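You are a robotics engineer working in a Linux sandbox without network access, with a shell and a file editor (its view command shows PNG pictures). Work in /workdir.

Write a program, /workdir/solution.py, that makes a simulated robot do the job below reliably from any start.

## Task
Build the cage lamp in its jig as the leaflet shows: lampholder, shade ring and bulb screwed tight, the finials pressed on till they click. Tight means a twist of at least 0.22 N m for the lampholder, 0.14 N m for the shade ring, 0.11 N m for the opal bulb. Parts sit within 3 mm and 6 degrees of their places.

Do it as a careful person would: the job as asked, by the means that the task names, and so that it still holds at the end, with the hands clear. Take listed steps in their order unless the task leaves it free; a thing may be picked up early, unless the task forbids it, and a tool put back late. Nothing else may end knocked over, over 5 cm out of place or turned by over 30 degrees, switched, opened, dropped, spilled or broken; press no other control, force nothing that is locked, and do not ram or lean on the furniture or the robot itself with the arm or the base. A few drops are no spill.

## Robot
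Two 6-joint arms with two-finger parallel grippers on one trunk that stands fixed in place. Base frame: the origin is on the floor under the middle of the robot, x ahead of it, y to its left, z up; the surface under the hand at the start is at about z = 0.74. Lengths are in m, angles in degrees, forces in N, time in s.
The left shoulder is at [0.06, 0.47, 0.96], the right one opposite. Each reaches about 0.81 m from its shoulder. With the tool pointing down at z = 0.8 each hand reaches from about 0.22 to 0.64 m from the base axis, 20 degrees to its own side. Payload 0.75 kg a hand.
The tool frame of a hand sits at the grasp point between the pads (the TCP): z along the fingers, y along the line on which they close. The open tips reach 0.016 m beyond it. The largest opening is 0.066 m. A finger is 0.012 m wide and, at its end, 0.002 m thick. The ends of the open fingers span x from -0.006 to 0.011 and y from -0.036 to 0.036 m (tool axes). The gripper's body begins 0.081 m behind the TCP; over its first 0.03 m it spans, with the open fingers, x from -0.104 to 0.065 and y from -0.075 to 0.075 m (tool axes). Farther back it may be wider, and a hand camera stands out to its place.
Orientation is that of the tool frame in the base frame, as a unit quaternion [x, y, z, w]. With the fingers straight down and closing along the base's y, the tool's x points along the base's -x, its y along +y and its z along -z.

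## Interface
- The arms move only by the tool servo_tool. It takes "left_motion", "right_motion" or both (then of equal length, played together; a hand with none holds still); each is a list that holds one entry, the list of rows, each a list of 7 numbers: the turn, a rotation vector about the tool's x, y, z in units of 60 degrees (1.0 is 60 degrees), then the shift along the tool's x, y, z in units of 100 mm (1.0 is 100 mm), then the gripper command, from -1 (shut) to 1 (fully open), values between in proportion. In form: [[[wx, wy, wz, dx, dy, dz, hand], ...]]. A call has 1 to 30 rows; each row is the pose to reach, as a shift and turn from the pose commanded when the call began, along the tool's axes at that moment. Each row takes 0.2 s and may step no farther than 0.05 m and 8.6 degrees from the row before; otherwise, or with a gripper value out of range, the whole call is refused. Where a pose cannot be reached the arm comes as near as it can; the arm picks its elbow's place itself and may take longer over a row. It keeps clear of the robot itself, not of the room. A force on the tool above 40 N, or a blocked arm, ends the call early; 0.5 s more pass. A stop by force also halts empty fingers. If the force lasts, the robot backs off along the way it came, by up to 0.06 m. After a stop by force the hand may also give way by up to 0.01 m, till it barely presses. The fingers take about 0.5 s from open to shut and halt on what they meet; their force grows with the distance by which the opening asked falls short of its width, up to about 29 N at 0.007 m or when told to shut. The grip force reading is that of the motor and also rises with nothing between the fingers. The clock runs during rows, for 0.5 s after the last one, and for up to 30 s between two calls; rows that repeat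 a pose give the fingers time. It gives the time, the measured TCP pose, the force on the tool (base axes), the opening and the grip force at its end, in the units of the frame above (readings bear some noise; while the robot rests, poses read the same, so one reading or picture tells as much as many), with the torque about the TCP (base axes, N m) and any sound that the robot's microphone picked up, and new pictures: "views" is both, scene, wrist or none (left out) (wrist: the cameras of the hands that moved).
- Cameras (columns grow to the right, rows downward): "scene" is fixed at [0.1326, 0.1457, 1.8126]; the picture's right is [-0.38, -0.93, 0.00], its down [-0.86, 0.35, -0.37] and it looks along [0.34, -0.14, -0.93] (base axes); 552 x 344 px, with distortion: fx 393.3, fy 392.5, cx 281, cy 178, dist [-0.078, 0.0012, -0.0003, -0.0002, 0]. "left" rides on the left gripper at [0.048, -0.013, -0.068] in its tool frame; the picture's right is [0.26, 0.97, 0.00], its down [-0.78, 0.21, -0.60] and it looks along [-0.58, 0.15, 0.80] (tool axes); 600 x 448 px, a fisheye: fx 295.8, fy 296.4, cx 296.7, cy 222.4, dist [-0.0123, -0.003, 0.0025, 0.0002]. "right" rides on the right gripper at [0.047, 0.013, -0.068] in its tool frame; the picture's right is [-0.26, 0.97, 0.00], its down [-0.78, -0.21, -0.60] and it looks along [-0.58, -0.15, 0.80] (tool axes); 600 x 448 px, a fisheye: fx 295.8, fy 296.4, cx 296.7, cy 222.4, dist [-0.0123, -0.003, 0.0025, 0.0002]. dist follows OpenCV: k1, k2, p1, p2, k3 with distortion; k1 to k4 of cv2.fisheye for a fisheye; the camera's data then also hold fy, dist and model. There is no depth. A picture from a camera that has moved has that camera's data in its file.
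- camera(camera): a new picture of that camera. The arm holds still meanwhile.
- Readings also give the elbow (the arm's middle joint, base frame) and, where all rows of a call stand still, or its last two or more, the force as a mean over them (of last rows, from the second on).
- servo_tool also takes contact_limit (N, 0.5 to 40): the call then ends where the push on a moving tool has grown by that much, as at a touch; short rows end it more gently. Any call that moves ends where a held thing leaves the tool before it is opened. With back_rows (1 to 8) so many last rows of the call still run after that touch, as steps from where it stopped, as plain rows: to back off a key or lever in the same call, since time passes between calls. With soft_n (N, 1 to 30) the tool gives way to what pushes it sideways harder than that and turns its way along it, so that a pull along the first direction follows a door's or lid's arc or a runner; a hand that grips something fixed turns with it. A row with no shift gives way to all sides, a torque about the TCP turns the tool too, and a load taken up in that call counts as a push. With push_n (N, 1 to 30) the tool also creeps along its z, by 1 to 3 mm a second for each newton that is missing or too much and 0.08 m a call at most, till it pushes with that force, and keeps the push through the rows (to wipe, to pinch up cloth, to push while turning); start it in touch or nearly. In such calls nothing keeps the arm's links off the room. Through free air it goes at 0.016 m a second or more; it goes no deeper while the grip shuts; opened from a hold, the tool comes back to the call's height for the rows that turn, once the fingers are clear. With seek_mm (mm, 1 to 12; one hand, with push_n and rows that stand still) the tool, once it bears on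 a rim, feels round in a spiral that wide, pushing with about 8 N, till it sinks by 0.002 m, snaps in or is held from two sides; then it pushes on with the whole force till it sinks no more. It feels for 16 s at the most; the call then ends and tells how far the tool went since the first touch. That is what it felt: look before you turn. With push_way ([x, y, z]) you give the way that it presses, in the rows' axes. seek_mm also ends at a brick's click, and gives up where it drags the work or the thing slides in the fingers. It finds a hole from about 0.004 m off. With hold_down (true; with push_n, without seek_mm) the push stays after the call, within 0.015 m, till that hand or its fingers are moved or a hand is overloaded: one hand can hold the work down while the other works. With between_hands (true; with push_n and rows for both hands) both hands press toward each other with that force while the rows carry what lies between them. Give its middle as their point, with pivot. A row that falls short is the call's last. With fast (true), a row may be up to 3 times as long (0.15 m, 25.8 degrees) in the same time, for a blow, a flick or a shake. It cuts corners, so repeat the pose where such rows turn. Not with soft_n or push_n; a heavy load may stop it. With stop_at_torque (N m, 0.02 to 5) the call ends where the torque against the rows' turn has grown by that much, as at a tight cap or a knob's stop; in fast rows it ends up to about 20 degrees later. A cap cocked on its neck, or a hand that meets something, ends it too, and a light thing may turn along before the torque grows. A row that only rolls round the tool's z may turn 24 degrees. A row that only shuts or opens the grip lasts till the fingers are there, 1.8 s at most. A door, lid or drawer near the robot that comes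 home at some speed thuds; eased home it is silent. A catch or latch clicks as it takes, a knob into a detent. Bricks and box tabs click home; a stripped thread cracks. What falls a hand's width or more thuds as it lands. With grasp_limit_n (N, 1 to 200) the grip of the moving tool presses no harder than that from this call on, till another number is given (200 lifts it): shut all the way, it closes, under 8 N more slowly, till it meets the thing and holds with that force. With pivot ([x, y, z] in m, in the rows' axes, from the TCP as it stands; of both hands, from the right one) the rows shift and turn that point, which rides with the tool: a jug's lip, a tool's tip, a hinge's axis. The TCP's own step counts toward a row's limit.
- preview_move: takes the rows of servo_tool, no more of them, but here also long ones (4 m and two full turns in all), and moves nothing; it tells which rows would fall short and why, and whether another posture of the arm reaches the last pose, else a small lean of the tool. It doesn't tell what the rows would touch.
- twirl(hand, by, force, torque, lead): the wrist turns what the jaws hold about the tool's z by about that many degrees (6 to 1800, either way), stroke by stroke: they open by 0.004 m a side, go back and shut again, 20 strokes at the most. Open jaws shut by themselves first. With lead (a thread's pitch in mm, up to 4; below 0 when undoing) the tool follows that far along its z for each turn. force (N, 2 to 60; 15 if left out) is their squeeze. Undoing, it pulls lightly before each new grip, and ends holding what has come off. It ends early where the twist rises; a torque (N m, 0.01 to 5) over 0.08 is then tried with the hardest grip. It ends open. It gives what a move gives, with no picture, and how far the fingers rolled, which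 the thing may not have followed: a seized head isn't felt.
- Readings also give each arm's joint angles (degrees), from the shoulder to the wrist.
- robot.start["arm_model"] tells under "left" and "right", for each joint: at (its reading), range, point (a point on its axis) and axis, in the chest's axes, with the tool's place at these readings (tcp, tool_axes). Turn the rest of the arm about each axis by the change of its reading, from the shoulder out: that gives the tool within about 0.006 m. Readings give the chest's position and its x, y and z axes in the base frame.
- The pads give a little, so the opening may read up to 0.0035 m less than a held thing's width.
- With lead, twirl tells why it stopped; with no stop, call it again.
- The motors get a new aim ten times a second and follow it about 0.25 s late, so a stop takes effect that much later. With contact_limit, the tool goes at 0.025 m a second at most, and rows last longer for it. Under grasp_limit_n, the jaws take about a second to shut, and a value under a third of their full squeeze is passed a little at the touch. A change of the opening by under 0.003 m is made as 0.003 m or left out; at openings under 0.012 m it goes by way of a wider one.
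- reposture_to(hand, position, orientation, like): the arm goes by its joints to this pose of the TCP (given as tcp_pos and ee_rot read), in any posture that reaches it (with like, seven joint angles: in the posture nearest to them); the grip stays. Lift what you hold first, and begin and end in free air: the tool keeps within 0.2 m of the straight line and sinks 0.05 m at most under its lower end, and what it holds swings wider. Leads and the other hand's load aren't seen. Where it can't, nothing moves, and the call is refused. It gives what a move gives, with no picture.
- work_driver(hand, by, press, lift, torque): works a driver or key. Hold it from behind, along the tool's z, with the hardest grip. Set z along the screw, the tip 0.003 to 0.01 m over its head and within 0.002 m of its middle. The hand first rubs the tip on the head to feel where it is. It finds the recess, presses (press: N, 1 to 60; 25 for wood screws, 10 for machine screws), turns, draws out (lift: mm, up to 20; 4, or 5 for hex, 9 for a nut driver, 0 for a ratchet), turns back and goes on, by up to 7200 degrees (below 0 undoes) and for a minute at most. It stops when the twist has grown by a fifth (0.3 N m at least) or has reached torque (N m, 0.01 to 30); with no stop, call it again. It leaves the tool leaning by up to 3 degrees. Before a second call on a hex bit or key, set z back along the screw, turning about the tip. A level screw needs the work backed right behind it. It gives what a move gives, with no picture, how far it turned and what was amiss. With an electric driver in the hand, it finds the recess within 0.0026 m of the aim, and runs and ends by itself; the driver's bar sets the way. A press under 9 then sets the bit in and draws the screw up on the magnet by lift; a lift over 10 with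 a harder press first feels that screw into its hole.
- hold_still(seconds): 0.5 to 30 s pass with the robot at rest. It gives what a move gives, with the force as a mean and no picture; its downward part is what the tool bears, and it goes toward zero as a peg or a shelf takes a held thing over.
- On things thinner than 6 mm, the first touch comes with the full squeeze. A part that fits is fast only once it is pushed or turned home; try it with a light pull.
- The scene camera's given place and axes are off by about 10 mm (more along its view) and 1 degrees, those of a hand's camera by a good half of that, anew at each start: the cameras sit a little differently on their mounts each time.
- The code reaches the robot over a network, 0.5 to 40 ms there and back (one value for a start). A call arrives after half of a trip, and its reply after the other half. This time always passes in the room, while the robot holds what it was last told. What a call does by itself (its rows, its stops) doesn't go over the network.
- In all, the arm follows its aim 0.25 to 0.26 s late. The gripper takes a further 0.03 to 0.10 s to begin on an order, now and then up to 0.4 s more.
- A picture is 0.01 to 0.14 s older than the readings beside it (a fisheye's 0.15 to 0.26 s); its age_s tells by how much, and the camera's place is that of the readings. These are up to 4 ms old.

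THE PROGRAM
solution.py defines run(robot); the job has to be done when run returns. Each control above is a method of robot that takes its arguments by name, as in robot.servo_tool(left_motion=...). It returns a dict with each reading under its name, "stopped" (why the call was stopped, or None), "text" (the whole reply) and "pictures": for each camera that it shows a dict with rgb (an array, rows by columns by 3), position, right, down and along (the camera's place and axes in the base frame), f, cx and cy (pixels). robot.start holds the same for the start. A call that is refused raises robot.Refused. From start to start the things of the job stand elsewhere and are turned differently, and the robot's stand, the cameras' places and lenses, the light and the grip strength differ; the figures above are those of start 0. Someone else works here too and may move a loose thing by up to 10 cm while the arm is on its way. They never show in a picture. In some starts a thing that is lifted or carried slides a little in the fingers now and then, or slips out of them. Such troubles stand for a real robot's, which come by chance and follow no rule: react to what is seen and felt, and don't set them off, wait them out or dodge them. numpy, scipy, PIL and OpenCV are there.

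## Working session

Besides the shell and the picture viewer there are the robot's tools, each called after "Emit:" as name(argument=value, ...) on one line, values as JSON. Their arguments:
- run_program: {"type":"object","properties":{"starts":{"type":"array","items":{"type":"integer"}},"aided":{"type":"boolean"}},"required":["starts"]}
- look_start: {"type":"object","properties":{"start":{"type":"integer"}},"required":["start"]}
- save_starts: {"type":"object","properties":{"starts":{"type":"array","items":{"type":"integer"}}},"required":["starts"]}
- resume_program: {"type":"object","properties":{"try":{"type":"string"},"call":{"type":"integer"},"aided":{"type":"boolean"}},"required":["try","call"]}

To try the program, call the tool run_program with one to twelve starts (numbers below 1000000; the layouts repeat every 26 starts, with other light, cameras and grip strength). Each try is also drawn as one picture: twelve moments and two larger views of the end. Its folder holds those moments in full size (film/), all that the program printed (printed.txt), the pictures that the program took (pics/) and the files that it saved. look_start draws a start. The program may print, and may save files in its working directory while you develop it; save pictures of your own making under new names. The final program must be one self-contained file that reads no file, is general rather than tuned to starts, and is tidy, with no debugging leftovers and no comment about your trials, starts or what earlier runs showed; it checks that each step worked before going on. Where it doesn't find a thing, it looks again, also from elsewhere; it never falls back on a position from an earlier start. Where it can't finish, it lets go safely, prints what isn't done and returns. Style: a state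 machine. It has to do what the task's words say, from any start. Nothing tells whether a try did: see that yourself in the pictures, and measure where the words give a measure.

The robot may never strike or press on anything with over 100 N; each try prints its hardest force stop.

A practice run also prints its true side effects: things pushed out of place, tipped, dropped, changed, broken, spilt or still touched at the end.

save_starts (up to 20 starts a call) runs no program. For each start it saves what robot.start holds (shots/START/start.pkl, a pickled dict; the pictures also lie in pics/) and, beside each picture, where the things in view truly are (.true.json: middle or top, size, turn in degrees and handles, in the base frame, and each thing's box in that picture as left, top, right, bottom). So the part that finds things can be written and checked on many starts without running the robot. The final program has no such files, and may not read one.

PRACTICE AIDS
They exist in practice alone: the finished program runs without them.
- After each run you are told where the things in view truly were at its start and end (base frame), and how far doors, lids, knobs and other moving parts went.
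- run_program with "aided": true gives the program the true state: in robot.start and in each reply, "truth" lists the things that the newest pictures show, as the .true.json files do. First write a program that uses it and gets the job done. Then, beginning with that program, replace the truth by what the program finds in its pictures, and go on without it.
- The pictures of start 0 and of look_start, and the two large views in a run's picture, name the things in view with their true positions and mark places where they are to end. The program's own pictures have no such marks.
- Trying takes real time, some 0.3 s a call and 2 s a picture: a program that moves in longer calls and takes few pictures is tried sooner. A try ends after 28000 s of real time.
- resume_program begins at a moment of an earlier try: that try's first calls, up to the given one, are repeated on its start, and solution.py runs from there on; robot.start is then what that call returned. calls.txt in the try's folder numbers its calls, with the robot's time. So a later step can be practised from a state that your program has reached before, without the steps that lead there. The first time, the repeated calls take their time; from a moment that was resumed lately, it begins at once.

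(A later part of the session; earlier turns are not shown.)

```bash
cd /workdir; cat src/e_arm.py src/f_plan.py src/g_parts.py
```

```text
# -------------------------------------------------------------------- arms

LOWEST, HIGHEST = rad([-150, -95, 30, -165, 12, -168]), rad([150, 66, 165, 165, 115, 168])
LEVERS = np.array([0.6, 0.6, 0.45, 0.15, 0.25, 0.12])
OPEN = 0.066


def jacobian(side, q):
    """How the TCP's shift and turn follow from the joints."""
    place, axes = chain(side, q + 1e-6 * np.vstack([np.zeros(6), np.eye(6)]))[2:]
    return np.hstack([place[1:] - place[0], rotvec(axes[1:] @ axes[0].T)]).T / 1e-6


def miss(target, t):
    """The twist that takes the pose t to the target."""
    return np.r_[target[:3, 3] - t[:3, 3], rotvec(target[:3, :3] @ t[:3, :3].T)]


class Arm:
    """Moves one arm. Each joint sticks until its aim leads it by the edge of a friction band,
    so aims are set ahead by that edge while it moves and in the band's middle at rest."""

    STIFFNESS = np.array([43.0, 220.0, 227.0, 60.0, 37.0, 10.0])

    def __init__(self, cell, side):
        self.cell, self.side = cell, side
        self.linkage = Linkage(side)
        self.middle = rad([0, -1.05, -0.42, 0, 0, 0])
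        self.band = rad([0.16, 0.72, 0.38, 0.22, 0.25, 0.2])
        self.opening, self.load, self.grip = OPEN, None, None
        self.q = self.aim = self.width = self.force = self.torque = None

    @property
    def tool(self):
        return self.linkage.tool(self.q)

    @property
    def other(self):
        return next(arm for arm in self.cell.arms if arm is not self)

    def spheres(self, q=None, opening=None, loaded=True):
        """The arm, its hand and its load as spheres, in one posture or many."""
        q, link = self.q if q is None else q, self.linkage
        hand = hand_balls(max(self.opening, self.width) if opening is None else opening)
        if self.load and loaded:
            hand = np.vstack([hand, placed(self.grip, self.load.shape.coarse)])
        elbow, wrist, tcp, axes = chain(self.side, q + link.errors[:6])
        shares = np.linspace(0, 1, 8)[:, None]
        centres = np.concatenate([shoulder(self.side) + shares[3:] * (elbow - shoulder(self.side))[..., None, :],
                                  elbow[..., None, :] + shares * (wrist - elbow)[..., None, :],
                                  tcp[..., None, :] + hand[:, :3] @ np.swapaxes(axes, -1, -2)], -2)
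        radii = np.r_[np.full(13, 0.045), hand[:, 3]]
        return np.concatenate([apply(link.foot(), centres), np.broadcast_to(radii[:, None], centres.shape[:-1] + (1,))], -1)

    def read(self, reply):
        self.q = backward(self.side, told_pose(reply, self.side))
        self.width = reply[self.side + "_width"]
        self.force, self.torque = (np.array(reply[self.side + key]) for key in ("_ft_force", "_torque"))
        if self.load:
            self.load.place = self.tool @ self.grip

    def take_aim(self):
        """Puts the commanded pose, which no reading tells, at a known place."""
        self.aim = np.clip(self.q, LOWEST, HIGHEST) + self.middle
        t = forward(self.side, self.aim)
        self.cell.call("reposture_to", hand=self.side, position=t[:3, 3].tolist(),
                       orientation=Rotation.from_matrix(t[:3, :3]).as_quat().tolist(),
                       like=np.insert(np.degrees(self.aim), 2, 0).tolist())

    def play(self, aims, **options):
        """Runs through joint aims, one a row."""
        steps = []
        for before, aim in zip([self.aim] + list(aims), aims):
            far, wide = apart(forward(self.side, before), forward(self.side, aim))
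            count = int(max(far / 0.047, wide / rad(8.2))) + 1
            steps += list(np.linspace(before, aim, count + 1)[1:])
        for part in np.array_split(np.array(steps), -(-len(steps) // 30)):
            origin = inverse(forward(self.side, self.aim))
            moves = [origin @ forward(self.side, aim) for aim in part]
            rows = [np.r_[rotvec(t[:3, :3]) / rad(60), t[:3, 3] / 0.1, 2 * self.opening / OPEN - 1].tolist() for t in moves]
            reply = self.cell.call("servo_tool", **{self.side + "_motion": [rows]}, **options)
            self.aim = part[-1]
            if reply["stopped"]:
                self.take_aim()
                raise Setback(f"the {self.side} arm was stopped: {reply['stopped']}")

    def lead(self, steps):
        return self.middle + self.band * np.clip(steps / rad(0.01), -1, 1)

    def follow(self, path, pace=0.035, **options):
        """Follows a path of joint angles from where the arm is, at up to pace metres a row."""
        path = np.vstack([self.q, path])
        length = np.r_[0, np.cumsum(norm(np.diff(path, axis=0) * [0.55, 0.55, 0.4, 0.25, 0.3, 0.25], axis=1))]
        count = int(1.2 * length[-1] / pace) + 1
        shares = np.linspace(0, 1, count + 1)
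        shares -= 0.5 * np.sin(2 * np.pi * shares) / (2 * np.pi)
        points = np.array([np.interp(shares * length[-1], length, column) for column in path.T]).T
        aims = list(points[1:] + self.lead(np.diff(points, axis=0)))
        self.play(aims + aims[-1:] * 2 + [path[-1] + self.middle], **options)

    def joints(self, tools):
        path = self.linkage.joints(np.array(tools))
        if not np.isfinite(path).all():
            raise Setback(f"the {self.side} arm cannot reach a pose")
        return path

    def slide(self, target, pace=0.015):
        """Moves the tool in a straight line."""
        far, wide = apart(self.tool, target)
        shares = np.linspace(0, 1, int(far / 0.01 + wide / 0.1) + 2)[1:]
        self.follow(self.joints([between(self.tool, target, share) for share in shares]), pace)

    def learn(self, goal):
        """Shifts the bands' middles by a part of what a move through free air fell short."""
        self.middle = self.middle + np.clip(goal - self.q, -self.band, self.band) * [0, 0.4, 0.4, 0, 0.15, 0]

    def settle(self, target, point, across=0.0007, along=0.002, pace=0.015):
        """Moves the tool to a pose through free air, until a point that rides with it is in place."""
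        for _ in range(3):
            self.slide(target, pace)
            self.learn(self.joints(target))
            off = apply(self.tool @ inverse(target), point) - point
            if norm(off[:2]) < across and abs(off[2]) < along:
                break

    def move_fingers(self, opening, **options):
        self.opening = opening
        self.play([self.aim], **options)

    def take(self, thing, grip):
        self.load, self.grip = thing, grip
        thing.place = self.tool @ grip

    def let_go(self):
        """Opens the fingers and draws them back."""
        self.load = None
        self.move_fingers(Grips.opening(self.width))
        self.slide(backed(self.tool, STAND_OFF), 0.02)

    def bear(self, tools, force):
        """Leads the tool through poses, one a row, while it bears down with a force."""
        path = self.joints(tools)
        push = -force * jacobian(self.side, self.q)[2] / self.STIFFNESS
        self.play(list(path + self.lead(np.diff(np.vstack([self.q, path]), axis=0)) + push))
# ---------------------------------------------------------------- planning

STAND_OFF = 0.05


def strain(q):
    """How awkward postures are; infinite where they are out of range."""
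    cost = (np.clip((rad(60) - q[..., 2]) / rad(30), 0, None) ** 2 + np.clip((rad(35) - q[..., 4]) / rad(20), 0, None) ** 2
            + (q[..., 3] / rad(110)) ** 2 + (q[..., 5] / rad(150)) ** 4)
    return np.where(((q > LOWEST) & (q < HIGHEST)).all(-1), cost, np.inf)


class Obstacles:
    """A floor and a set of spheres, to keep other spheres away from."""

    SIGHT = 0.035

    def __init__(self, spheres, floor=TABLE):
        self.floor = floor
        sizes = BEAD * 1.5 ** np.ceil(np.log(np.maximum(spheres[:, 3] / BEAD, 1)) / np.log(1.5) - 0.2)
        self.groups = [(cKDTree(spheres[sizes == size, :3], leafsize=32, balanced_tree=False),
                        spheres[sizes == size, 3].max()) for size in np.unique(sizes)]

    def gaps(self, spheres, headroom=1.0):
        """The room around each sphere; of its height over the floor only one part in headroom counts."""
        centres, radii = spheres[..., :3], spheres[..., 3]
        gaps = np.minimum((centres[..., 2] - self.floor - radii) / headroom, self.SIGHT)
        for tree, size in self.groups:
            reach = radii + size + self.SIGHT
            near = ((centres > tree.mins - reach[..., None]) & (centres < tree.maxes + reach[..., None])).all(-1)
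            for batch in (near & (radii < 0.01), near & (radii >= 0.01)):
                if batch.any():
                    found = tree.query(centres[batch], eps=0.05, distance_upper_bound=reach[batch].max())[0]
                    gaps[batch] = np.minimum(gaps[batch], found - size - radii[batch])
        return gaps

    def crowding(self, spheres):
        """A cost for each set of a hand's spheres: infinite if any of them has too little room."""
        radii = spheres[..., 3]
        room = self.gaps(spheres) - 0.0005 - 0.3 * np.minimum(radii, 0.025)
        cost = 2 * (np.clip(1 - room / np.minimum(0.02, 2 * radii), 0, 1) ** 2 * np.where(radii > 0.005, 1, 0.4)).max(-1)
        return np.where(room.min(-1) > 0, cost, np.inf)


def travel(a, b):
    return norm((a - b) * LEVERS, axis=-1)


def route(arm, goal, obstacles, margin=0.022):
    """A short path of postures to the goal that keeps a margin, less so next to its ends."""
    def gaps(postures):
        return obstacles.gaps(arm.spheres(postures), headroom=3)

    def clear(a, b):
        path = np.linspace(a, b, int(travel(a, b) / 0.012) + 3)[1:-1]
        for part in (path[2::5], np.delete(path, np.s_[2::5], 0)):
            need = np.minimum((spare + 4 * margin * travel(part[:, None], ends)[..., None]).min(1), margin)
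            if (gaps(part) < need).any():
                return False
        return True

    ends = np.array([arm.q, goal])
    spare = gaps(ends) - 0.002
    if clear(*ends):
        return ends[1:]
    chance = np.random.default_rng(1)
    tools = [arm.linkage.tool(q) for q in ends]
    for count in (30, 200):
        stops = [raised(backed(t, back), height) for t in tools
                 for height, back in ((0.04, 0), (0.09, 0), (0.16, 0), (0.24, 0), (0, 0.06), (0.06, 0.06), (0.12, 0.12))]
        stops += [shifted(t, by) for t in tools for by in chance.normal([0, 0, 0.06], 0.05, (count // 3, 3))]
        for share in chance.uniform(-0.1, 1.1, count):
            t = shifted(between(*tools, share), chance.normal([-0.04, 0, 0.1], 0.09))
            stops.append(turned(t, chance.normal(0, 0.3, 3), t[:3, 3]))
        nodes = arm.linkage.joints(np.array(stops))
        mixes = nodes[chance.integers(len(nodes), size=(2, count))]
        nodes = np.vstack([nodes, np.hstack([mixes[0, :, :3], ends[chance.integers(2, size=count), 3:]]), mixes.mean(0)])
        nodes = nodes[np.isfinite(strain(nodes))]
        nodes = np.vstack([ends, nodes[gaps(nodes).min(-1) > margin]])
        lengths, passed = travel(nodes[:, None], nodes) + 0.03, set()
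        for _ in range(4 * count):
            total, before = dijkstra(lengths, indices=1, return_predecessors=True)
            if not np.isfinite(total[0]):
                break
            path = [0]
            while path[-1] != 1:
                path.append(before[path[-1]])
            for i, j in zip(path, path[1:]):
                if (i, j) not in passed and not clear(nodes[i], nodes[j]):
                    lengths[i, j] = lengths[j, i] = 0
                    break
                passed.add((i, j))
            else:
                return nodes[path[1:]]
    return None


def viewpoints(arm, points, obstacles, screens, far=0.15, dip=rad(28), beside=None):
    """Postures from which the arm's camera sees the points past the screens, best first and each
    with its cost. With beside, an eye, they look from another side than that one."""
    chance, count, centre = np.random.default_rng(2), 2500, points.mean(0)
    lens = arm.linkage.lens()
    yaws, dips = chance.uniform(-np.pi, np.pi, count), chance.uniform(rad(8), rad(85), count)
    eyes = centre - far * chance.uniform(1, 1.9, (count, 1)) * polar(np.cos(dips), yaws, -np.sin(dips))
    axes = tool_axes(yaws + chance.normal(0, 0.25, count), np.pi / 2 - dips - chance.uniform(0.1, 0.85, count))
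    tools = np.concatenate([arm.tool[None], pose(eyes - axes @ lens[:3, 3], axes)])
    postures = np.vstack([arm.q, arm.linkage.joints(tools[1:])])
    cameras = tools @ lens
    sight = centre - cameras[:, :3, 3]
    costs = (0.4 * strain(postures) + 1.2 * np.abs(np.log(norm(sight, axis=1) / far)) + 0.8 * travel(postures, arm.q)
             + 1.5 * (np.arcsin(-unit(sight)[:, 2]) - dip) ** 2 + 2 * (1 - (unit(sight) * cameras[:, :3, 2]).sum(1)))
    if beside is not None:
        costs += 1.2 * (unit(sight[:, :2]) @ unit((centre - beside)[:2])) ** 2
    costs[0] -= 0.3
    order = np.argsort(np.nan_to_num(costs, nan=np.inf))[:min(250, np.isfinite(costs).sum())]
    order = order[obstacles.gaps(arm.spheres(postures[order], OPEN), headroom=1.5).min(-1) > 0.02][:30]
    for k in order:
        rays = unit(apply(inverse(cameras[k]), points))
        lost = hidden(cameras[k, :3, 3], points, np.vstack([screens, placed(tools[k], fingers(OPEN))]), 0.008)
        costs[k] += 4 * (lost | (rays[:, 2] < 0.55) | (np.abs(rays[:, 1]) > 0.65)).mean()
    return [(costs[k], postures[k]) for k in sorted(order, key=costs.__getitem__)]


class Grips:
    """The ways to hold a kind of thing, as tool poses in its frame: a row for each style,
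    and in it a copy for each turn that leaves the thing looking the same."""

    PAD = 0.003

    def __init__(self, shape, turns, pinches):
        own = cKDTree(shape.beads)
        styles = []
        for point, axis, width, depth, cost in pinches:
            across = unit(np.array(axis, float))
            down = unit(across * across[2] - UP)
            hand = hand_balls(self.opening(width / 1000))
            for angle in rad(np.arange(-180, 180, 12)):
                along = turn(across * angle) @ down
                axes = np.c_[np.cross(across, along), across, along]
                t = pose(np.array(point) / 1000 - axes @ [self.PAD, 0, depth / 1000], axes)
                way_in = np.vstack([placed(backed(t, back), hand) for back in np.linspace(0, STAND_OFF, 6)])
                if (own.query(way_in[:, :3])[0] > BEAD + 1.15 * way_in[:, 3]).all():
                    styles.append((t, width / 1000, cost))
        poses, self.widths, self.costs = (np.array(column) for column in zip(*styles))
        self.turns = pose(axes=rot(2, 2 * np.pi * np.arange(turns) / turns))
        self.poses = self.turns @ poses[:, None]

    @staticmethod
    def opening(width):
        return min(width + 0.018, OPEN)

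    def costs_at(self, arm, place, lift, obstacles, wanted=True):
        """What it costs the arm to take the thing from a place or to leave it there, with each grip
        of the wanted styles, if the thing has to rise by lift to come free."""
        tools = place @ self.poses
        stages = [tools, backed(tools, STAND_OFF), raised(tools, lift), backed(tools, STAND_OFF / 2)]
        postures = arm.linkage.joints(np.array(stages))
        costs = np.where(np.reshape(wanted, (-1, 1)), strain(postures).max(0), np.inf)
        costs[(np.ptp(postures, axis=0) > 1.5).any(-1)] = np.inf
        for width in np.unique(self.widths):
            crowding = np.zeros(costs.shape)
            for stage in postures:
                chosen = np.isfinite(costs + crowding) & (self.widths == width)[:, None]
                spheres = arm.spheres(stage[chosen], self.opening(width), loaded=False)
                crowding[chosen] = np.maximum(crowding[chosen], obstacles.crowding(spheres))
            costs += crowding
        return costs
# ------------------------------------------------------------------- parts

def round_pinches(width, *levels, yaws=(0,)):
    """Pinches across a round thing; a level is a height, a depth in the fingers and a cost."""
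    return [((0, 0, height), polar(1, rad(yaw)), width, depth, cost) for height, depth, cost in levels for yaw in yaws]


def rib_pinches():
    pinches = []
    for piece, share, cost in ((2, 0.3, 0.3), (2, 0.7, 0.2), (3, 0.5, 0.5), (1, 0.55, 0.6)):
        start, end = RIB_PATH[piece:piece + 2]
        for axis, width in ((np.array([0, 1, 0]), 4), (np.cross(end - start, (0, 1, 0)), 5)):
            pinches += [(start + share * (end - start), sign * axis, width, 5, cost) for sign in (1, -1)]
    return pinches


# For each kind of part: how many turns about its axis leave it looking the same, and where it is pinched.
HOLDS = {
    "cord grip": (6, round_pinches(14, (70, 3, 0), (55, 3, 0.3), yaws=(30,))),
    "collar": (24, round_pinches(54, (9, 10, 0), (11, 11, 0.3))),
    "hub": (6, round_pinches(29, (34, 10, 0), (36, 11, 0.5), yaws=(0, 15, 30, 45))),
    "lampholder": (24, round_pinches(38, (38, 4, 0), (28, 6, 0.2))),
    "sleeve": (24, round_pinches(44, (32, 4, 0))),
    "shade ring": (24, round_pinches(54, (7, 12, 0), (9, 12, 0.5))),
    "bulb": (24, round_pinches(54, (75, 2, 0)) + round_pinches(26, (13, 8, 1))),
    "rib": (1, rib_pinches()),
    "hoop": (6, [(polar(76.3, rad(at), 2.5), polar(sign, rad(at)), 9, 8, abs(at - 30) / 40)
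                 for at in (20, 30, 40) for sign in (1, -1)]),
    "finial": (24, round_pinches(15, (7, 12, 0), (9, 12.5, 0.5))),
}
RIB_HOMES = [pose((0.0235, 0.165 + 0.05 * k, 0.026), rot(1, rad(3.4))) for k in range(6)]
GRIP_HOME, BULB_HOME = pose((0.105, -0.195, 0.004)), pose((0.105, -0.381, 0.004))
RAISED = [box(-60, 60, -60, 60, 0, 33), box(70, 140, -420, -160, 0, 26), box(-10, 50, 135, 445, 0, 26),
          box(-165, 35, -395, -305, 0, 14)]
NOTHING = np.zeros((0, 4))


def resting(name, shift):
    """The freedom of a thing that lies loose."""
    if name in ("hoop", "rib", "cord grip", "bulb"):
        return freedom(shift, 2, 5, 0.001)
    return freedom(shift, spin=7)


def symmetry(name):
    return HOLDS[name][0] if name in HOLDS else 1


@cache
def shape_of(name):
    return SHAPES[name]()


@cache
def grips_of(name):
    return Grips(shape_of(name), *HOLDS[name])


class Thing:
    def __init__(self, name, place=None):
        self.name, self.place = name, place
        self.round = symmetry(name) > 6
        self.sure = 0.4 if name == "cord grip" else 0.5
        self.seat = None

    @property
    def shape(self):
        return shape_of(self.name)

    @property
    def grips(self):
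        return grips_of(self.name)

    @property
    def middle(self):
        return apply(self.place, self.shape.middle)

    def spheres(self, place=None):
        beads = apply(self.place if place is None else place, self.shape.beads)
        return np.c_[beads, np.full(len(beads), self.shape.bead)]
```

```bash
cd /workdir; cat src/h_find.py src/i_carry.py
```

```text
# ----------------------------------------------------------------- finding

BLACK = ((-1.05, 0.0, -0.07), (0.35, 0.1, 0.12))
BROWN = ((-0.82, 0.24, 0.12), (0.3, 0.08, 0.1))
BRASS = ((-0.55, 0.22, 0.45), (0.5, 0.15, 0.15))
WHITE = ((0.25, -0.09, -0.16), (0.14, 0.1, 0.1))

# For each kind of thing: its colour with its spread, and the turns about x that it can rest in.
LOOKS = {
    "leaflet": (WHITE, (0,)), "cord grip": (BRASS, (0, 86)), "collar": (BLACK, (0,)), "hub": (BROWN, (0,)),
    "lampholder": (WHITE, (0, 90)), "sleeve": (BRASS, (0, 90)), "shade ring": (BLACK, (0,)),
    "bulb": (WHITE, (80,)), "rib": (BLACK, (90, -90)), "hoop": (BLACK, (0,)), "finial": (BRASS, (0, 90)),
}


class Chart:
    """Maps of the table from above that show where several views see a colour at a height."""

    CELL = 0.003

    def __init__(self, views, low=(0.12, -0.74), high=(0.84, 0.6)):
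        self.views, self.maps = views, {}
        self.flat = np.stack(np.meshgrid(*(np.arange(a, b, self.CELL) for a, b in zip(low, high)), indexing="ij"), -1)

    def map(self, colour, height):
        key = colour, round(height / 0.005)
        if key not in self.maps:
            points = np.dstack([self.flat, np.full(self.flat.shape[:2], TABLE + 0.005 * key[1])])
            total, count = np.zeros((2,) + points.shape[:2], np.float32)
            for view in self.views:
                near = norm(points - view.eye, axis=-1) < 0.6
                pixels = view.project(points[near])
                shown = view.shows(pixels)
                off = (sample(view.tint, pixels) - colour[0]) / colour[1]
                total[near] += shown * np.exp(-0.5 * (off ** 2).sum(1))
                count[near] += shown
            self.maps[key] = total / (count + 0.3)
        return self.maps[key]

    def spots(self, colour, beads, level, yaws, most, taken):
        """The places and yaws at which beads cover the colour best, each with its score."""
        height = min(beads[:, 2].max() * 0.7, 0.03)
        beads = beads[beads[:, 2] < 0.12]
        half = int(norm(beads[:, :2], axis=1).max() / self.CELL) + 6
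        scores = []
        for yaw in yaws:
            inner = np.zeros((2 * half + 1,) * 2, np.float32)
            inner[tuple(np.rint((beads @ rot(2, yaw).T)[:, :2].T / self.CELL).astype(int) + half)] = 1
            inner = cv2.morphologyEx(inner, cv2.MORPH_CLOSE, np.ones((5, 5)))
            outer = cv2.dilate(inner, np.ones((9, 9))) - cv2.dilate(inner, np.ones((3, 3)))
            kernel = inner / inner.sum() - 1.3 * outer / outer.sum()
            scores.append(cv2.filter2D(self.map(colour, level + height), -1, kernel, borderType=cv2.BORDER_CONSTANT))
        best, which = np.max(scores, 0), np.argmax(scores, 0)
        peaks = np.argwhere((best == cv2.dilate(best, np.ones((9, 9)))) & (best > 0.05))
        found = [(best[i, j], pose(np.r_[self.flat[i, j], TABLE + level], rot(2, yaws[which[i, j]]))) for i, j in peaks]
        found = [spot for spot in found if not len(taken) or norm(taken[:, :2] - spot[1][:2, 3], axis=1).min() > 0.008]
        return sorted(found, key=lambda spot: -spot[0])[:most]

    def guesses(self, name, levels, most, taken):
        """Likely poses of a kind of thing that rests at one of the levels, clear of the taken spheres.
        They come in groups that differ by turns too slight to show on the chart."""
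        shape, (colour, tilts) = shape_of(name), LOOKS[name]
        found = []
        for tilt in tilts:
            rest = pose(axes=rot(0, rad(tilt)))
            if tilt:
                points = apply(rest, shape.points)
                rest = shifted(rest, -np.r_[apply(rest, shape.middle)[:2], points[:, 2].min()])
            yaws = rad(np.arange(0, 360, 15) if tilt else np.arange(-21, 22, 3) if name == "leaflet" else [0])
            turns = rad([0, 180] if tilt else [0, 15, 30, 45] if symmetry(name) == 6 else [0])
            spots = [spot for level in levels for spot in self.spots(colour, apply(rest, shape.beads), level, yaws, most, taken)]
            found += [place @ pose(axes=rot(2, turns)) @ rest for _, place in sorted(spots, key=lambda spot: -spot[0])[:most]]
        return found

    def jig_guesses(self):
        """Likely poses of the jig, from the row of rib feet beside it."""
        feet = np.vstack([np.r_[home[:2, 3], 0.04] + ring(0.003, 0, 8) for home in RIB_HOMES])
        return [place for _, place in self.spots(BLACK, feet, 0, rad(np.arange(-9, 10, 1.5)), 5, NOTHING)]


def best_views(views, point, most=5):
    seeing = [view for view in views if view.shows(view.project(point[None]))[0]]
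    return sorted(seeing, key=lambda view: norm(view.eye - point))[:most]


def try_guess(name, guess, ways, views, spheres):
    """How well a thing near a guessed pose agrees with the views, and the pose that agrees best."""
    thing = Thing(name, guess)
    views = best_views(views, thing.middle)
    if not views:
        return 0.0, guess
    fit = Fit([(thing, ways)], views, lambda _: spheres)
    return fit.support[0], fit.places[0]
# ------------------------------------------------------------------ carries

HOVER, LIFT = 0.012, 0.035


def level(millimetres, yaw=0.0, radius=0.0):
    return pose(polar(radius / 1000, yaw, millimetres / 1000), rot(2, yaw))


# The leaflet's steps: the part, the thing that takes it, its poses on that thing, and the height
# over such a pose at which it first meets the lamp.
ASSEMBLY = {
    "cord grip": ("jig", [level(12)], 0.021),
    "collar": ("cord grip", [level(26)], 0.0712),
    "hub": ("cord grip", [level(42)], 0.0552),
    "lampholder": ("cord grip", [level(82.5)], 0.0147),
    "sleeve": ("lampholder", [level(-14.5)], 0.07),
    "shade ring": ("lampholder", [level(35.5)], 0.02),
    "bulb": ("lampholder", [level(31)], 0.0245),
    "rib": ("hub", [level(26, yaw, 40) for yaw in SIXTHS + rad(30)], 0.02),
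    "hoop": ("hub", [level(195, rad(30))], 0.0152),
    "finial": ("rib", [level(175.6, 0, 28)], 0.0104),
}
TIGHT = {"lampholder": 0.22, "shade ring": 0.14, "bulb": 0.11}


class Seat:
    """A place for a part: on a base, or with none on the table or in the air."""

    def __init__(self, offset, base=None, entry=0.0):
        self.offset, self.base, self.entry = offset, base, entry

    @property
    def place(self):
        return self.base.place @ self.offset if self.base else self.offset


def seats_for(name, fitted):
    """The seats for a kind of part on the things fitted so far that are still empty."""
    base_name, offsets, entry = ASSEMBLY[name]
    return [Seat(offset, base, entry) for base in fitted if base.name == base_name for offset in offsets
            if not any(t.seat and t.seat.base is base and np.array_equal(t.seat.offset, offset) for t in fitted)]


def finished_lamp(jig):
    things = [jig]
    for name in ASSEMBLY:
        things += [Thing(name, seat.place) for seat in seats_for(name, things)]
    return things[1:]


class Carry:
    """An arm takes a thing with a copy of one style of grip and leaves it at a seat with another copy."""

    def __init__(self, cost, arm, thing, style, take, seat, leave):
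        grips = thing.grips
        self.cost, self.arm, self.thing, self.seat = cost, arm, thing, seat
        self.hold, self.width = grips.poses[style, take], grips.widths[style]
        self.turn = grips.turns[leave] @ inverse(grips.turns[take])

    @property
    def goal(self):
        return self.seat.place @ self.turn


def strokes(costs):
    """For each copy of a grip, how many clockwise steps to further copies stay possible."""
    possible = [np.isfinite(np.roll(costs, k, 1)) for k in range(costs.shape[1] // 2 + 1)]
    return np.cumprod(possible, 0)[1:].sum(0)


class Carrier:
    """Finds the carries that bring one of some like things to one of some seats."""

    EASY, DETOUR = 3.0, 2.5

    def __init__(self, cell, things):
        self.cell, self.things, self.grips = cell, things, things[0].grips
        self.takes = {(arm, thing): self.take_costs(arm, thing, thing.place) for thing in things for arm in cell.arms}

    def take_costs(self, arm, thing, place):
        obstacles = Obstacles(self.cell.spheres([thing]))
        return self.grips.costs_at(arm, place, self.cell.lift_for(thing), obstacles) + self.grips.costs[:, None]

    def leave_costs(self, arm, seat, without=()):
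        obstacles = Obstacles(self.cell.spheres(without))
        costs = self.grips.costs_at(arm, seat.place, seat.entry + HOVER, obstacles)
        if seat.base and self.things[0].name in TIGHT:
            steps = strokes(costs)
            costs = np.where(steps >= 2, costs + np.clip(2 - steps / 4, 0, 2), np.inf)
        return costs + 0.8 * (1 + (seat.place @ self.grips.poses)[..., 2, 2])

    @staticmethod
    def join(arm, thing, takes, seat, leaves):
        totals = takes.min(1) + leaves.min(1)
        style = totals.argmin()
        return Carry(totals[style], arm, thing, style, takes[style].argmin(), seat, leaves[style].argmin())

    def direct(self, leaves):
        return min((self.join(arm, thing, takes, seat, costs) for (arm, thing), takes in self.takes.items()
                    for (other, seat), costs in leaves.items() if other is arm), key=lambda carry: carry.cost)

    def aside(self, most=4):
        """Carries to free spots on the table."""
        for spot in self.cell.free_spots(self.things[0].shape.radius)[:most]:
            seat = Seat(spot)
            carry = self.direct({(arm, seat): self.leave_costs(arm, seat) for arm in self.cell.arms})
            if np.isfinite(carry.cost):
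                yield carry

    def by_table(self, leaves):
        for first in self.aside():
            takes = {arm: self.take_costs(arm, first.thing, first.goal) for arm in self.cell.arms}
            then = min(self.join(arm, first.thing, takes[arm], seat, costs).cost for (arm, seat), costs in leaves.items())
            if np.isfinite(then):
                return first.cost + then, [first]
        return np.inf, []

    def by_hand(self, leaves):
        """Two carries that meet in the air, where one hand takes the thing from the other."""
        grips, chance = self.grips, np.random.default_rng(3)
        axes = Rotation.random(1500, random_state=3).as_matrix()
        places = pose(chance.normal([0.3, 0, 1.03], [0.06, 0.12, 0.05], (1500, 3)) - axes @ self.things[0].shape.middle, axes)
        obstacles = Obstacles(self.cell.spheres(self.things))

        def cheapest(table, arm):
            rows = [(costs[style].min(), key, style, costs[style].argmin()) for (own, key), costs in table.items()
                    if own is arm for style in np.flatnonzero(np.isfinite(costs).any(1))]
            return sorted(rows, key=lambda row: row[0])[:60]

        def hands(style, copy):
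            hold, opening = grips.poses[style, copy], grips.opening(grips.widths[style])
            return np.vstack([placed(backed(hold, back), hand_balls(opening)) for back in (0, STAND_OFF / 2, STAND_OFF)])

        pairs = sorted(((a[0] + b[0], giver, a[1:], b[1:], copy) for giver in self.cell.arms
                        for a in cheapest(self.takes, giver) for b in cheapest(leaves, giver.other)
                        for copy in range(0, len(grips.turns), 3)), key=lambda pair: pair[0])
        best, tried = (np.inf, []), 0
        for cost, giver, (thing, style, take), (seat, next_style, leave), copy in pairs[:3000]:
            if cost > best[0] or tried > 25:
                break
            one, two = hands(style, take), hands(next_style, copy)
            if (norm(one[:, None, :3] - two[:, :3], axis=-1) - one[:, 3:] - two[:, 3]).min() < 0.008:
                continue
            tried += 1
            postures = [arm.linkage.joints(np.array([places @ hold, backed(places @ hold, STAND_OFF)])) for arm, hold in
                        ((giver, grips.poses[style, take]), (giver.other, grips.poses[next_style, copy]))]
            costs = cost + sum(strain(q).max(0) for q in postures) + 0.3 * (1 - axes[:, 2, 2])
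            for k in np.argsort(costs)[:8]:
                if costs[k] >= best[0]:
                    break
                one, two = (arm.spheres(q[:, k], OPEN).reshape(-1, 4) for arm, q in zip((giver, giver.other), postures))
                links = two[two[:, 3] > 0.04]
                if (obstacles.gaps(np.vstack([one, two, thing.spheres(places[k])]), headroom=3).min() > 0.03
                        and (norm(one[:, None, :3] - links[:, :3], axis=-1) - one[:, 3:] - links[:, 3]).min() > 0.02):
                    best = costs[k], [Carry(cost, giver, thing, style, take, Seat(places[k]), take),
                                      Carry(cost, giver.other, thing, next_style, copy, seat, leave)]
        return best

    def plan(self, seats):
        leaves = {(arm, seat): self.leave_costs(arm, seat, self.things) for seat in seats for arm in self.cell.arms}
        carry = self.direct(leaves)
        if carry.cost < self.EASY:
            return [carry]
        cost, carries = (self.by_hand if self.things[0].name in ("rib", "bulb", "cord grip") else self.by_table)(leaves)
        if cost + self.DETOUR < carry.cost:
            return carries
        if np.isinf(carry.cost):
            raise Setback(f"no way was found to carry the {self.things[0].name}")
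        return [carry]
```

```bash
cd /workdir; cat src/j_cell.py src/k_job.py mock.py exp/t_find.py
```

```text
# -------------------------------------------------------------------- cell

# Poses of a hand over the table: x, distance to its own side, z, and inward yaw and lean.
SURVEY = [(0.44, 0.42, 1.06, -5, -8), (0.42, 0.52, 1.04, 80, 10), (0.46, 0.24, 1.07, 20, 0),
          (0.38, 0.10, 1.04, -70, -12), (0.29, 0.14, 1.04, 5, -5), (0.42, 0.06, 1.03, 45, 25)]
PARK = (0.27, 0.42, 1.07, 20, 0)


def posture(side, x, y, z, yaw, lean):
    s = SIDES[side]
    return backward(side, pose([x, -s * y, z], tool_axes(s * rad(yaw), rad(lean))))


class Cell:
    """The robot and what it knows of the things on the table."""

    def __init__(self, robot):
        self.robot, self.things, self.heard = robot, [], ""
        self.floor = 0.96
        self.arms = [Arm(self, side) for side in SIDES]
        for arm in self.arms:
            arm.read(robot.start)
            arm.linkage.mount = inverse(told_pose(robot.start, arm.side)) @ told_camera(robot.start["pictures"][arm.side])

    def call(self, name, **arguments):
        reply = getattr(self.robot, name)(**arguments)
        for arm in self.arms:
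            arm.read(reply)
        self.heard += " ".join(line for line in reply["text"].splitlines() if not line.startswith(("left", "right", "chest", "time")))
        return reply

    def look(self, arm):
        return View(arm, self.robot.camera(camera=arm.side)["pictures"][arm.side])

    def named(self, name):
        return [thing for thing in self.things if thing.name == name]

    @property
    def jig(self):
        return self.named("jig")[0]

    @property
    def fitted(self):
        return [self.jig] + [thing for thing in self.things if thing.seat]

    def spheres(self, without=()):
        return np.vstack([PEDESTALS] + [thing.spheres() for thing in self.things if thing not in without])

    def lift_for(self, thing):
        """How far a thing has to rise to come free."""
        return LIFT

    def free_spots(self, radius):
        """Clear places on the table that both hands reach, best first."""
        spots = apply(self.jig.place, np.stack(np.meshgrid(np.arange(-0.19, 0.12, 0.02), np.arange(-0.3, 0.4, 0.02), 0), -1).reshape(-1, 3))
        room = cKDTree(self.spheres()[:, :2]).query(spots[:, :2])[0] - radius
        reach = np.max([norm(spots[:, :2] - shoulder(side)[:2], axis=1) for side in SIDES], 0)
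        costs = np.maximum(reach, 0.58) - np.minimum(room, 0.07) - 0.7 * np.minimum(norm(spots - self.jig.place[:3, 3], axis=1), 0.2)
        return [pose(spots[k]) for k in np.argsort(costs) if room[k] > 0.03]

    def path_to(self, arm, goal, margin=0.022):
        without = [own.load for own in self.arms]
        return route(arm, goal, Obstacles(np.vstack([self.spheres(without), arm.other.spheres()]), self.floor), margin)

    def go(self, arm, goal, then=()):
        """Takes an arm to a posture. The other arm makes room for that and for the postures to follow."""
        other, idle = arm.other, posture(arm.other.side, *PARK)
        movable = not other.load and travel(other.q, idle) > 0.03
        crowded = Obstacles(other.spheres(), 0).gaps(arm.spheres(np.array([goal, *then]))).min() < 0.02
        path = None if crowded and movable else self.path_to(arm, goal)
        if path is None and movable:
            self.go_alone(other, idle)
        self.go_alone(arm, goal, path)

    def go_alone(self, arm, goal, path=None):
        for margin in (0.022, 0.008, 0.002):
            path = self.path_to(arm, goal, margin) if path is None else path
        if path is None:
            raise Setback(f"no path was found for the {arm.side} arm")
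        arm.follow(path, 0.035 if arm.load else 0.045)
        arm.learn(goal)

    def watch(self, arm, points, spared=NOTHING, **wishes):
        """Views of the points by an empty hand that keeps clear of the spared spheres: one, or none."""
        screens = np.vstack([self.spheres(), arm.other.spheres(loaded=False)])
        for _, goal in viewpoints(arm, points, Obstacles(np.vstack([screens, spared])), screens, **wishes)[:3]:
            if travel(goal, arm.q) < 0.001:
                if arm.opening < OPEN:
                    arm.move_fingers(OPEN)
                return [self.look(arm)]
            path = self.path_to(arm, goal)
            if path is not None:
                arm.opening = OPEN
                self.go_alone(arm, goal, path)
                return [self.look(arm)]
        return []

    def measure(self, guesses, views):
        return Fit(guesses, views, lambda thing: self.spheres([thing]), 0.001)

    def chart(self, views):
        corners = apply(self.jig.place, oblong(-0.235, 0.33, -0.64, 0.64, 0))[:, :2]
        return Chart(views, corners.min(0), corners.max(0))

    def candidates(self, name, chart, levels, most, ways):
        """Poses for a kind of thing that is not placed yet, each with its support, best first."""
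        spheres = self.spheres()
        taken = self.spheres(self.named("racks") if max(levels) else ())
        found = [max((try_guess(name, guess, ways, chart.views, spheres) for guess in group), key=lambda fit: fit[0])
                 for group in chart.guesses(name, levels, most, taken)]
        return sorted(found, key=lambda fit: -fit[0] * (0.85 + 0.15 * fit[1][2, 2]))

    def adopt(self, name, found, count=1):
        """Adds things at the best of the found poses that are sure enough and apart."""
        for support, place in found:
            thing = Thing(name, place)
            if (support > thing.sure and len(self.named(name)) < count
                    and all(norm(thing.middle - like.middle) > 0.014 for like in self.named(name))):
                self.things.append(thing)

    def scan(self):
        """Views of the whole table from both hands, which are calibrated on them."""
        left, right = self.arms
        views = []
        for arm, stops in ((right, SURVEY[::-1]), (left, SURVEY)):
            for stop in stops:
                self.go(arm, posture(arm.side, *stop))
                views.append(self.look(arm))
        return views

    def take_stock(self, views):
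        """Finds the jig, the racks, the leaflet and the parts."""
        calibrate(views, 0.002, 20)
        calibrate(views, 0.0015, 6)
        self.things = []
        self.adopt("jig", sorted((try_guess("jig", guess, freedom(0.004, spin=1.5), views, NOTHING)
                                  for guess in Chart(views, (0.25, -0.4), (0.7, 0.7)).jig_guesses()), key=lambda fit: -fit[0]))
        if not self.things:
            raise Setback("the jig was not found")
        jig, racks = self.jig, Thing("racks", self.jig.place)
        calibrate(views, 0.00125, 3, [apply(jig.place, corners.reshape(-1, 3) / 1000) for corners in RAISED])
        racks.place = self.measure([(racks, freedom(0.002, spin=0.7))], views).places[0]
        jig.place = try_guess("jig", racks.place, freedom(0.001), views, NOTHING)[1]
        self.things.append(racks)
        chart, home = self.chart(views), racks.place
        self.adopt("leaflet", self.candidates("leaflet", chart, [0], 2, freedom(0.012, 1, 2)))
        self.adopt("rib", [try_guess("rib", home @ t, freedom(0.002, 1, 2, 0.001), views, self.spheres()) for t in RIB_HOMES], 6)
        self.adopt("cord grip", [try_guess("cord grip", home @ GRIP_HOME, freedom(0.002, 1, 5), views, self.spheres())])
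        self.adopt("bulb", [try_guess("bulb", home @ BULB_HOME, freedom(0.002, 2, lift=0.002), views, self.spheres())])
        for name, height in (("hub", 0), ("hoop", 0.012), ("collar", 0), ("shade ring", 0.024), ("sleeve", 0), ("bulb", 0),
                             ("lampholder", 0.024), ("finial", 0)):
            count = 6 if name == "finial" else 1
            if not self.named(name):
                self.adopt(name, self.candidates(name, chart, [height], count + 1 + count // 3, resting(name, 0.004)), count)
        self.floor = TABLE
# ------------------------------------------------------------ state machine

class Job:
    """Each state is a method that does one piece of the work and returns the next state."""

    def __init__(self, robot):
        self.cell = Cell(robot)
        self.carries, self.tidied = [], []

    def run(self):
        state = self.survey
        while state:
            state = self.step(state)

    def step(self, state):
        return state()

    @property
    def carry(self):
        return self.carries[0]

    def survey(self):
        cell = self.cell
        for arm in cell.arms:
            arm.take_aim()
        cell.take_stock(cell.scan())
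        return self.tidy

    def tidy(self):
        """Moves parts away from the jig that the growing lamp would put out of reach."""
        cell, order = self.cell, list(ASSEMBLY)
        lamp = finished_lamp(cell.jig)
        for thing in cell.things:
            if thing.name in order[3:] and thing not in self.tidied and norm((thing.middle - cell.jig.middle)[:2]) < 0.19:
                self.tidied.append(thing)
                earlier = order[:order.index(thing.name)]
                gone = [thing] + [other for other in cell.things if other.name in earlier]
                obstacles = Obstacles(np.vstack([cell.spheres(gone)] + [part.spheres() for part in lamp if part.name in earlier]))
                if min(thing.grips.costs_at(arm, thing.place, LIFT, obstacles).min() for arm in cell.arms) > 1.8:
                    self.carries = list(islice(Carrier(cell, [thing]).aside(), 1))
                    if self.carries:
                        return self.fetch
        return self.choose

    def choose(self):
        """Picks the leaflet's next step and plans its carries."""
        cell = self.cell
        for name in ASSEMBLY:
            seats = seats_for(name, cell.fitted)
            if seats:
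                loose = [thing for thing in cell.named(name) if not thing.seat]
                if not loose:
                    raise Setback(f"no {name} is in sight")
                self.carries = Carrier(cell, loose).plan(seats)
                return self.fetch
        return self.finish

    def fetch(self):
        """Brings the hand in front of the thing and looks whether it is still there."""
        cell, arm, thing = self.cell, self.carry.arm, self.carry.thing
        tool = thing.place @ self.carry.hold
        arm.opening = Grips.opening(self.carry.width)
        cell.go(arm, arm.joints(backed(tool, STAND_OFF)), arm.joints([tool, raised(tool, cell.lift_for(thing))]))
        ways = freedom(0.002, 2, 2, 0.002) if arm.other.load is thing else resting(thing.name, 0.002)
        fit = cell.measure([(thing, ways)], [cell.look(arm)])
        if fit.support[0] < thing.sure:
            raise Setback(f"the {thing.name} is not where it was")
        thing.place = fit.places[0]
        return self.grasp

    def grasp(self):
        cell, carry, arm, thing = self.cell, self.carry, self.carry.arm, self.carry.thing
        place, giver = thing.place, arm.other if arm.other.load is thing else None
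        if giver:
            giver.grip = inverse(giver.tool) @ place
        arm.settle(place @ carry.hold, thing.middle, 0.0015, 0.002)
        arm.move_fingers(0, grasp_limit_n=200)
        if not -0.005 < arm.width - carry.width < 0.003 or arm.width < 0.0006:
            raise Setback(f"the fingers missed the {thing.name}")
        off = inverse(place @ carry.hold) @ arm.tool
        arm.take(thing, inverse(carry.hold @ pose(off[:3, 3] * [1, 0, 1], rot(1, rotvec(off[:3, :3])[1]))))
        if giver:
            giver.let_go()
        else:
            arm.slide(raised(arm.tool, cell.lift_for(thing)))
        return self.bring

    def bring(self):
        """Carries the thing to a point over its seat, or to where the other hand takes it."""
        cell, carry, arm = self.cell, self.carry, self.carry.arm
        if len(self.carries) > 1:
            cell.go(arm, arm.joints(carry.goal @ inverse(arm.grip)))
            self.carries.pop(0)
            return self.fetch
        cell.go(arm, arm.joints(self.tool_at(carry.seat.entry + HOVER)), arm.joints([self.tool_at(0), backed(self.tool_at(0), STAND_OFF)]))
        return self.align if carry.seat.base else self.set_down

    def tool_at(self, height):
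        """The pose of the tool at which its load is a height over its seat."""
        return self.carry.goal @ pose(height * UP) @ inverse(self.carry.arm.grip)

    def set_down(self):
        arm, thing = self.carry.arm, self.carry.thing
        arm.slide(self.tool_at(-0.003), 0.008)
        arm.let_go()
        thing.place = self.carry.goal
        return self.tidy

    def align(self):
        """Measures the held part against the lamp, from its own hand and from the other one."""
        cell, carry, arm, thing = self.cell, self.carry, self.carry.arm, self.carry.thing
        base, mouth = carry.seat.base, apply(carry.goal, carry.seat.entry * UP)
        views = [cell.look(arm)]
        points = np.vstack([apply(part.place, part.shape.points) for part in (thing, base)])
        points = points[np.argsort(norm(points - mouth, axis=1))[np.int32(np.linspace(0, 1, 70, endpoint=False) ** 2 * len(points))]]
        spared = arm.spheres(arm.joints([self.tool_at(0), backed(self.tool_at(0), STAND_OFF)]), OPEN).reshape(-1, 4)
        views += cell.watch(arm.other, points, spared, beside=views[0].eye)
        loose = freedom(0.0007, 0.7, 1, 0.0003) if base.seat else freedom()
        marks = [(mark, freedom()) for mark in cell.fitted if mark is not base and mark.name in ("jig", "hub")]
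        fit = cell.measure([(thing, freedom(0.002, 2, 2, 0.002)), (base, loose)] + marks, views)
        if min(fit.support[0], 1) < thing.sure:
            raise Setback(f"the {thing.name} is not seen in the hand")
        base.place = fit.places[1]
        arm.take(thing, inverse(arm.tool) @ fit.places[0])
        return self.insert

    def insert(self):
        carry, arm = self.carry, self.carry.arm
        arm.settle(self.tool_at(carry.seat.entry + 0.003), apply(carry.goal, carry.seat.entry * UP))
        arm.slide(self.tool_at(0), 0.008)
        arm.let_go()
        carry.thing.seat = carry.seat
        return self.choose

    def finish(self):
        for arm in self.cell.arms:
            self.cell.go(arm, posture(arm.side, *PARK))


def run(robot):
    Job(robot).run()
from dev import *
import traceback
class Robot:
    """kinematic stand-in: the arms follow their aims exactly"""
    def __init__(s):
        s.t=0; s.calls=0; s.pics=0; s.cmd={k:forward(k,posture(k,*PARK)) for k in SIDES}; s.w={k:.066 for k in SIDES}; s.job=None
        s.start=s.reply(); s.start['pictures']={k:s.pic(k) for k in SIDES}
    def mount(s,k):
        g=SIDES[k]; return pose([.048,.013*g,-.068],Rotation.from_matrix(np.array([[-.26*g,.97,0],[-.78,-.21*g,-.6],[-.58,-.15*g,.8]]).T).as_matrix())
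    def now(s,k):
        q=backward(k,s.cmd[k]); 
        if s.job: q=q-[a for a in s.job.cell.arms if a.side==k][0].middle
        return forward(k,q)
    def pic(s,k):
        c=s.now(k)@s.mount(k)
        return dict(position=c[:3,3],right=c[:3,0],down=c[:3,1],along=c[:3,2],f=295.8,fy=296.4,cx=296.7,cy=222.4,dist=[-.0123,-.003,.0025,.0002],rgb=np.zeros((448,600,3),np.uint8))
    def reply(s):
        r=dict(stopped=None,text='',time_s=s.t); s.calls+=1
        for k in SIDES:
            t=s.now(k); r.update({k+'_tcp_pos':t[:3,3],k+'_ee_rot':Rotation.from_matrix(t[:3,:3]).as_quat(),k+'_width':s.w[k],k+'_ft_force':[0,0,0],k+'_torque':[0,0,0]})
        return r
    def camera(s,camera): s.pics+=1; return dict(pictures={camera:s.pic(camera)})
    def reposture_to(s,hand,position,orientation,like): s.cmd[hand]=pose(position,Rotation.from_quat(orientation).as_matrix()); s.t+=.8; return s.reply()
    def servo_tool(s,**k):
        for side in SIDES:
            if side+'_motion' in k:
                rows=np.array(k[side+'_motion'][0]); assert len(rows)<=30 and np.isfinite(rows).all(); r=rows[-1]
                s.cmd[side]=s.cmd[side]@pose(r[3:6]*.1,turn(r[:3]*rad(60))); s.t+=.2*len(rows)+.5
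                w=(r[6]+1)/2*.066
                s.w[side]=w if w>0 else (s.w[side] if s.shut.get(side) else s.job.carry.width-.002); s.shut[side]=w==0
        return s.reply()
    shut={}
class FakeFit:
    def __init__(s,guesses,views):
        s.places=[t.place for t,_ in guesses]; s.support=[.8]*len(guesses); s.seen=[100]*len(guesses); s.doubt=[np.zeros(6)]*len(guesses)
Cell.measure=lambda s,g,v:FakeFit(g,v)
def mock(n,verbose=True,hook=None):
    r=Robot(); job=Job(r); r.job=job; c=job.cell
    c.things=[Thing(a,b) for a,b in pickle.load(open('/workdir/shots/%d/found.pkl'%n,'rb'))]; c.floor=TABLE
    for a in c.arms: a.read(r.reply()); a.take_aim()
    state=job.tidy; t0=time.time(); line=''
    while state:
        t1=time.time(); name=state.__name__
        try: state=state()
        except Setback as e:
            print(n,'SETBACK in',name,e); break
        if verbose and name in('choose','tidy') and state==job.fetch:
            def d(k):
                a=k.thing.place@k.hold; b=k.goal@k.hold
                return '%s%.1f(%d>%d)'%(k.arm.side[0],k.cost,np.degrees(np.arccos(-a[2,2])),np.degrees(np.arccos(-b[2,2])))
            line+=' %s:%s%s'%(job.carry.thing.name[:4],'+'.join(d(k) for k in job.carries),'' if job.carries[-1].seat.base else '*')
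        if hook: hook(job,name)
        if time.time()-t1>4: line+=' [%s %.0fs]'%(name,time.time()-t1)
    print(n,c.jig.place[:2,3],'cpu %.0f sim %.0f calls %d pics %d'%(time.time()-t0,r.t,r.calls,r.pics),line,flush=True)
    return job
if __name__=='__main__':
    for n in sys.argv[1:]: mock(int(n))
from dev import *
NAMES={'cord grip':'cord grip','collar':'lamp collar','hub':'slotted hub','sleeve':'brass sleeve','hoop':'cage hoop','lampholder':'lampholder','shade ring':'shade ring','bulb':'opal bulb','finial':'brass finial','rib':'cage rib'}
adopt0=Cell.adopt
def adopt(s,name,found,count=1):
    out.append(name+' '+' '.join('%.2f%s'%(a,'L' if p[2,2]<.5 else '') for a,p in found)); adopt0(s,name,found,count)
Cell.adopt=adopt
for n in RUNS[int(sys.argv[1])::int(sys.argv[2])]:
    f,V=survey(n,False); t0=time.time(); out=[]
    c=Cell.__new__(Cell); c.arms=f.arms; c.things=[]; c.take_stock(V)
    T=truth(n); J=c.jig.place; r0=[t['centre'] for t in T if t['name']=='cage rib']
    print(n,'%.0fs'%(time.time()-t0),len(c.things),' | '.join(out))
    P=[];Q=[];N=[]
    for t in T:
        for th in c.things:
            if NAMES.get(th.name)==t['name'] and norm(th.middle-t['centre'])<.022: P.append(th.middle); Q.append(t['centre']); N.append(th.name)
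    P,Q=np.array(P),np.array(Q); k=np.array([x not in('rib','hoop','bulb') for x in N]); a,b=P[k]-P[k].mean(0),Q[k]-Q[k].mean(0); yaw=np.arctan2((a[:,0]*b[:,1]-a[:,1]*b[:,0]).sum(),(a[:,:2]*b[:,:2]).sum())
    E=(P-P[k].mean(0))@rot(2,yaw).T+Q[k].mean(0)-Q
    print('   ',len(T),len(N),' '.join('%s(%.0f,%.0f,%.0f)'%(x[:4],*e) for x,e in zip(N,E*1e3)))
    pickle.dump([(t.name,t.place) for t in c.things],open('shots/%d/found.pkl'%n,'wb'))
```

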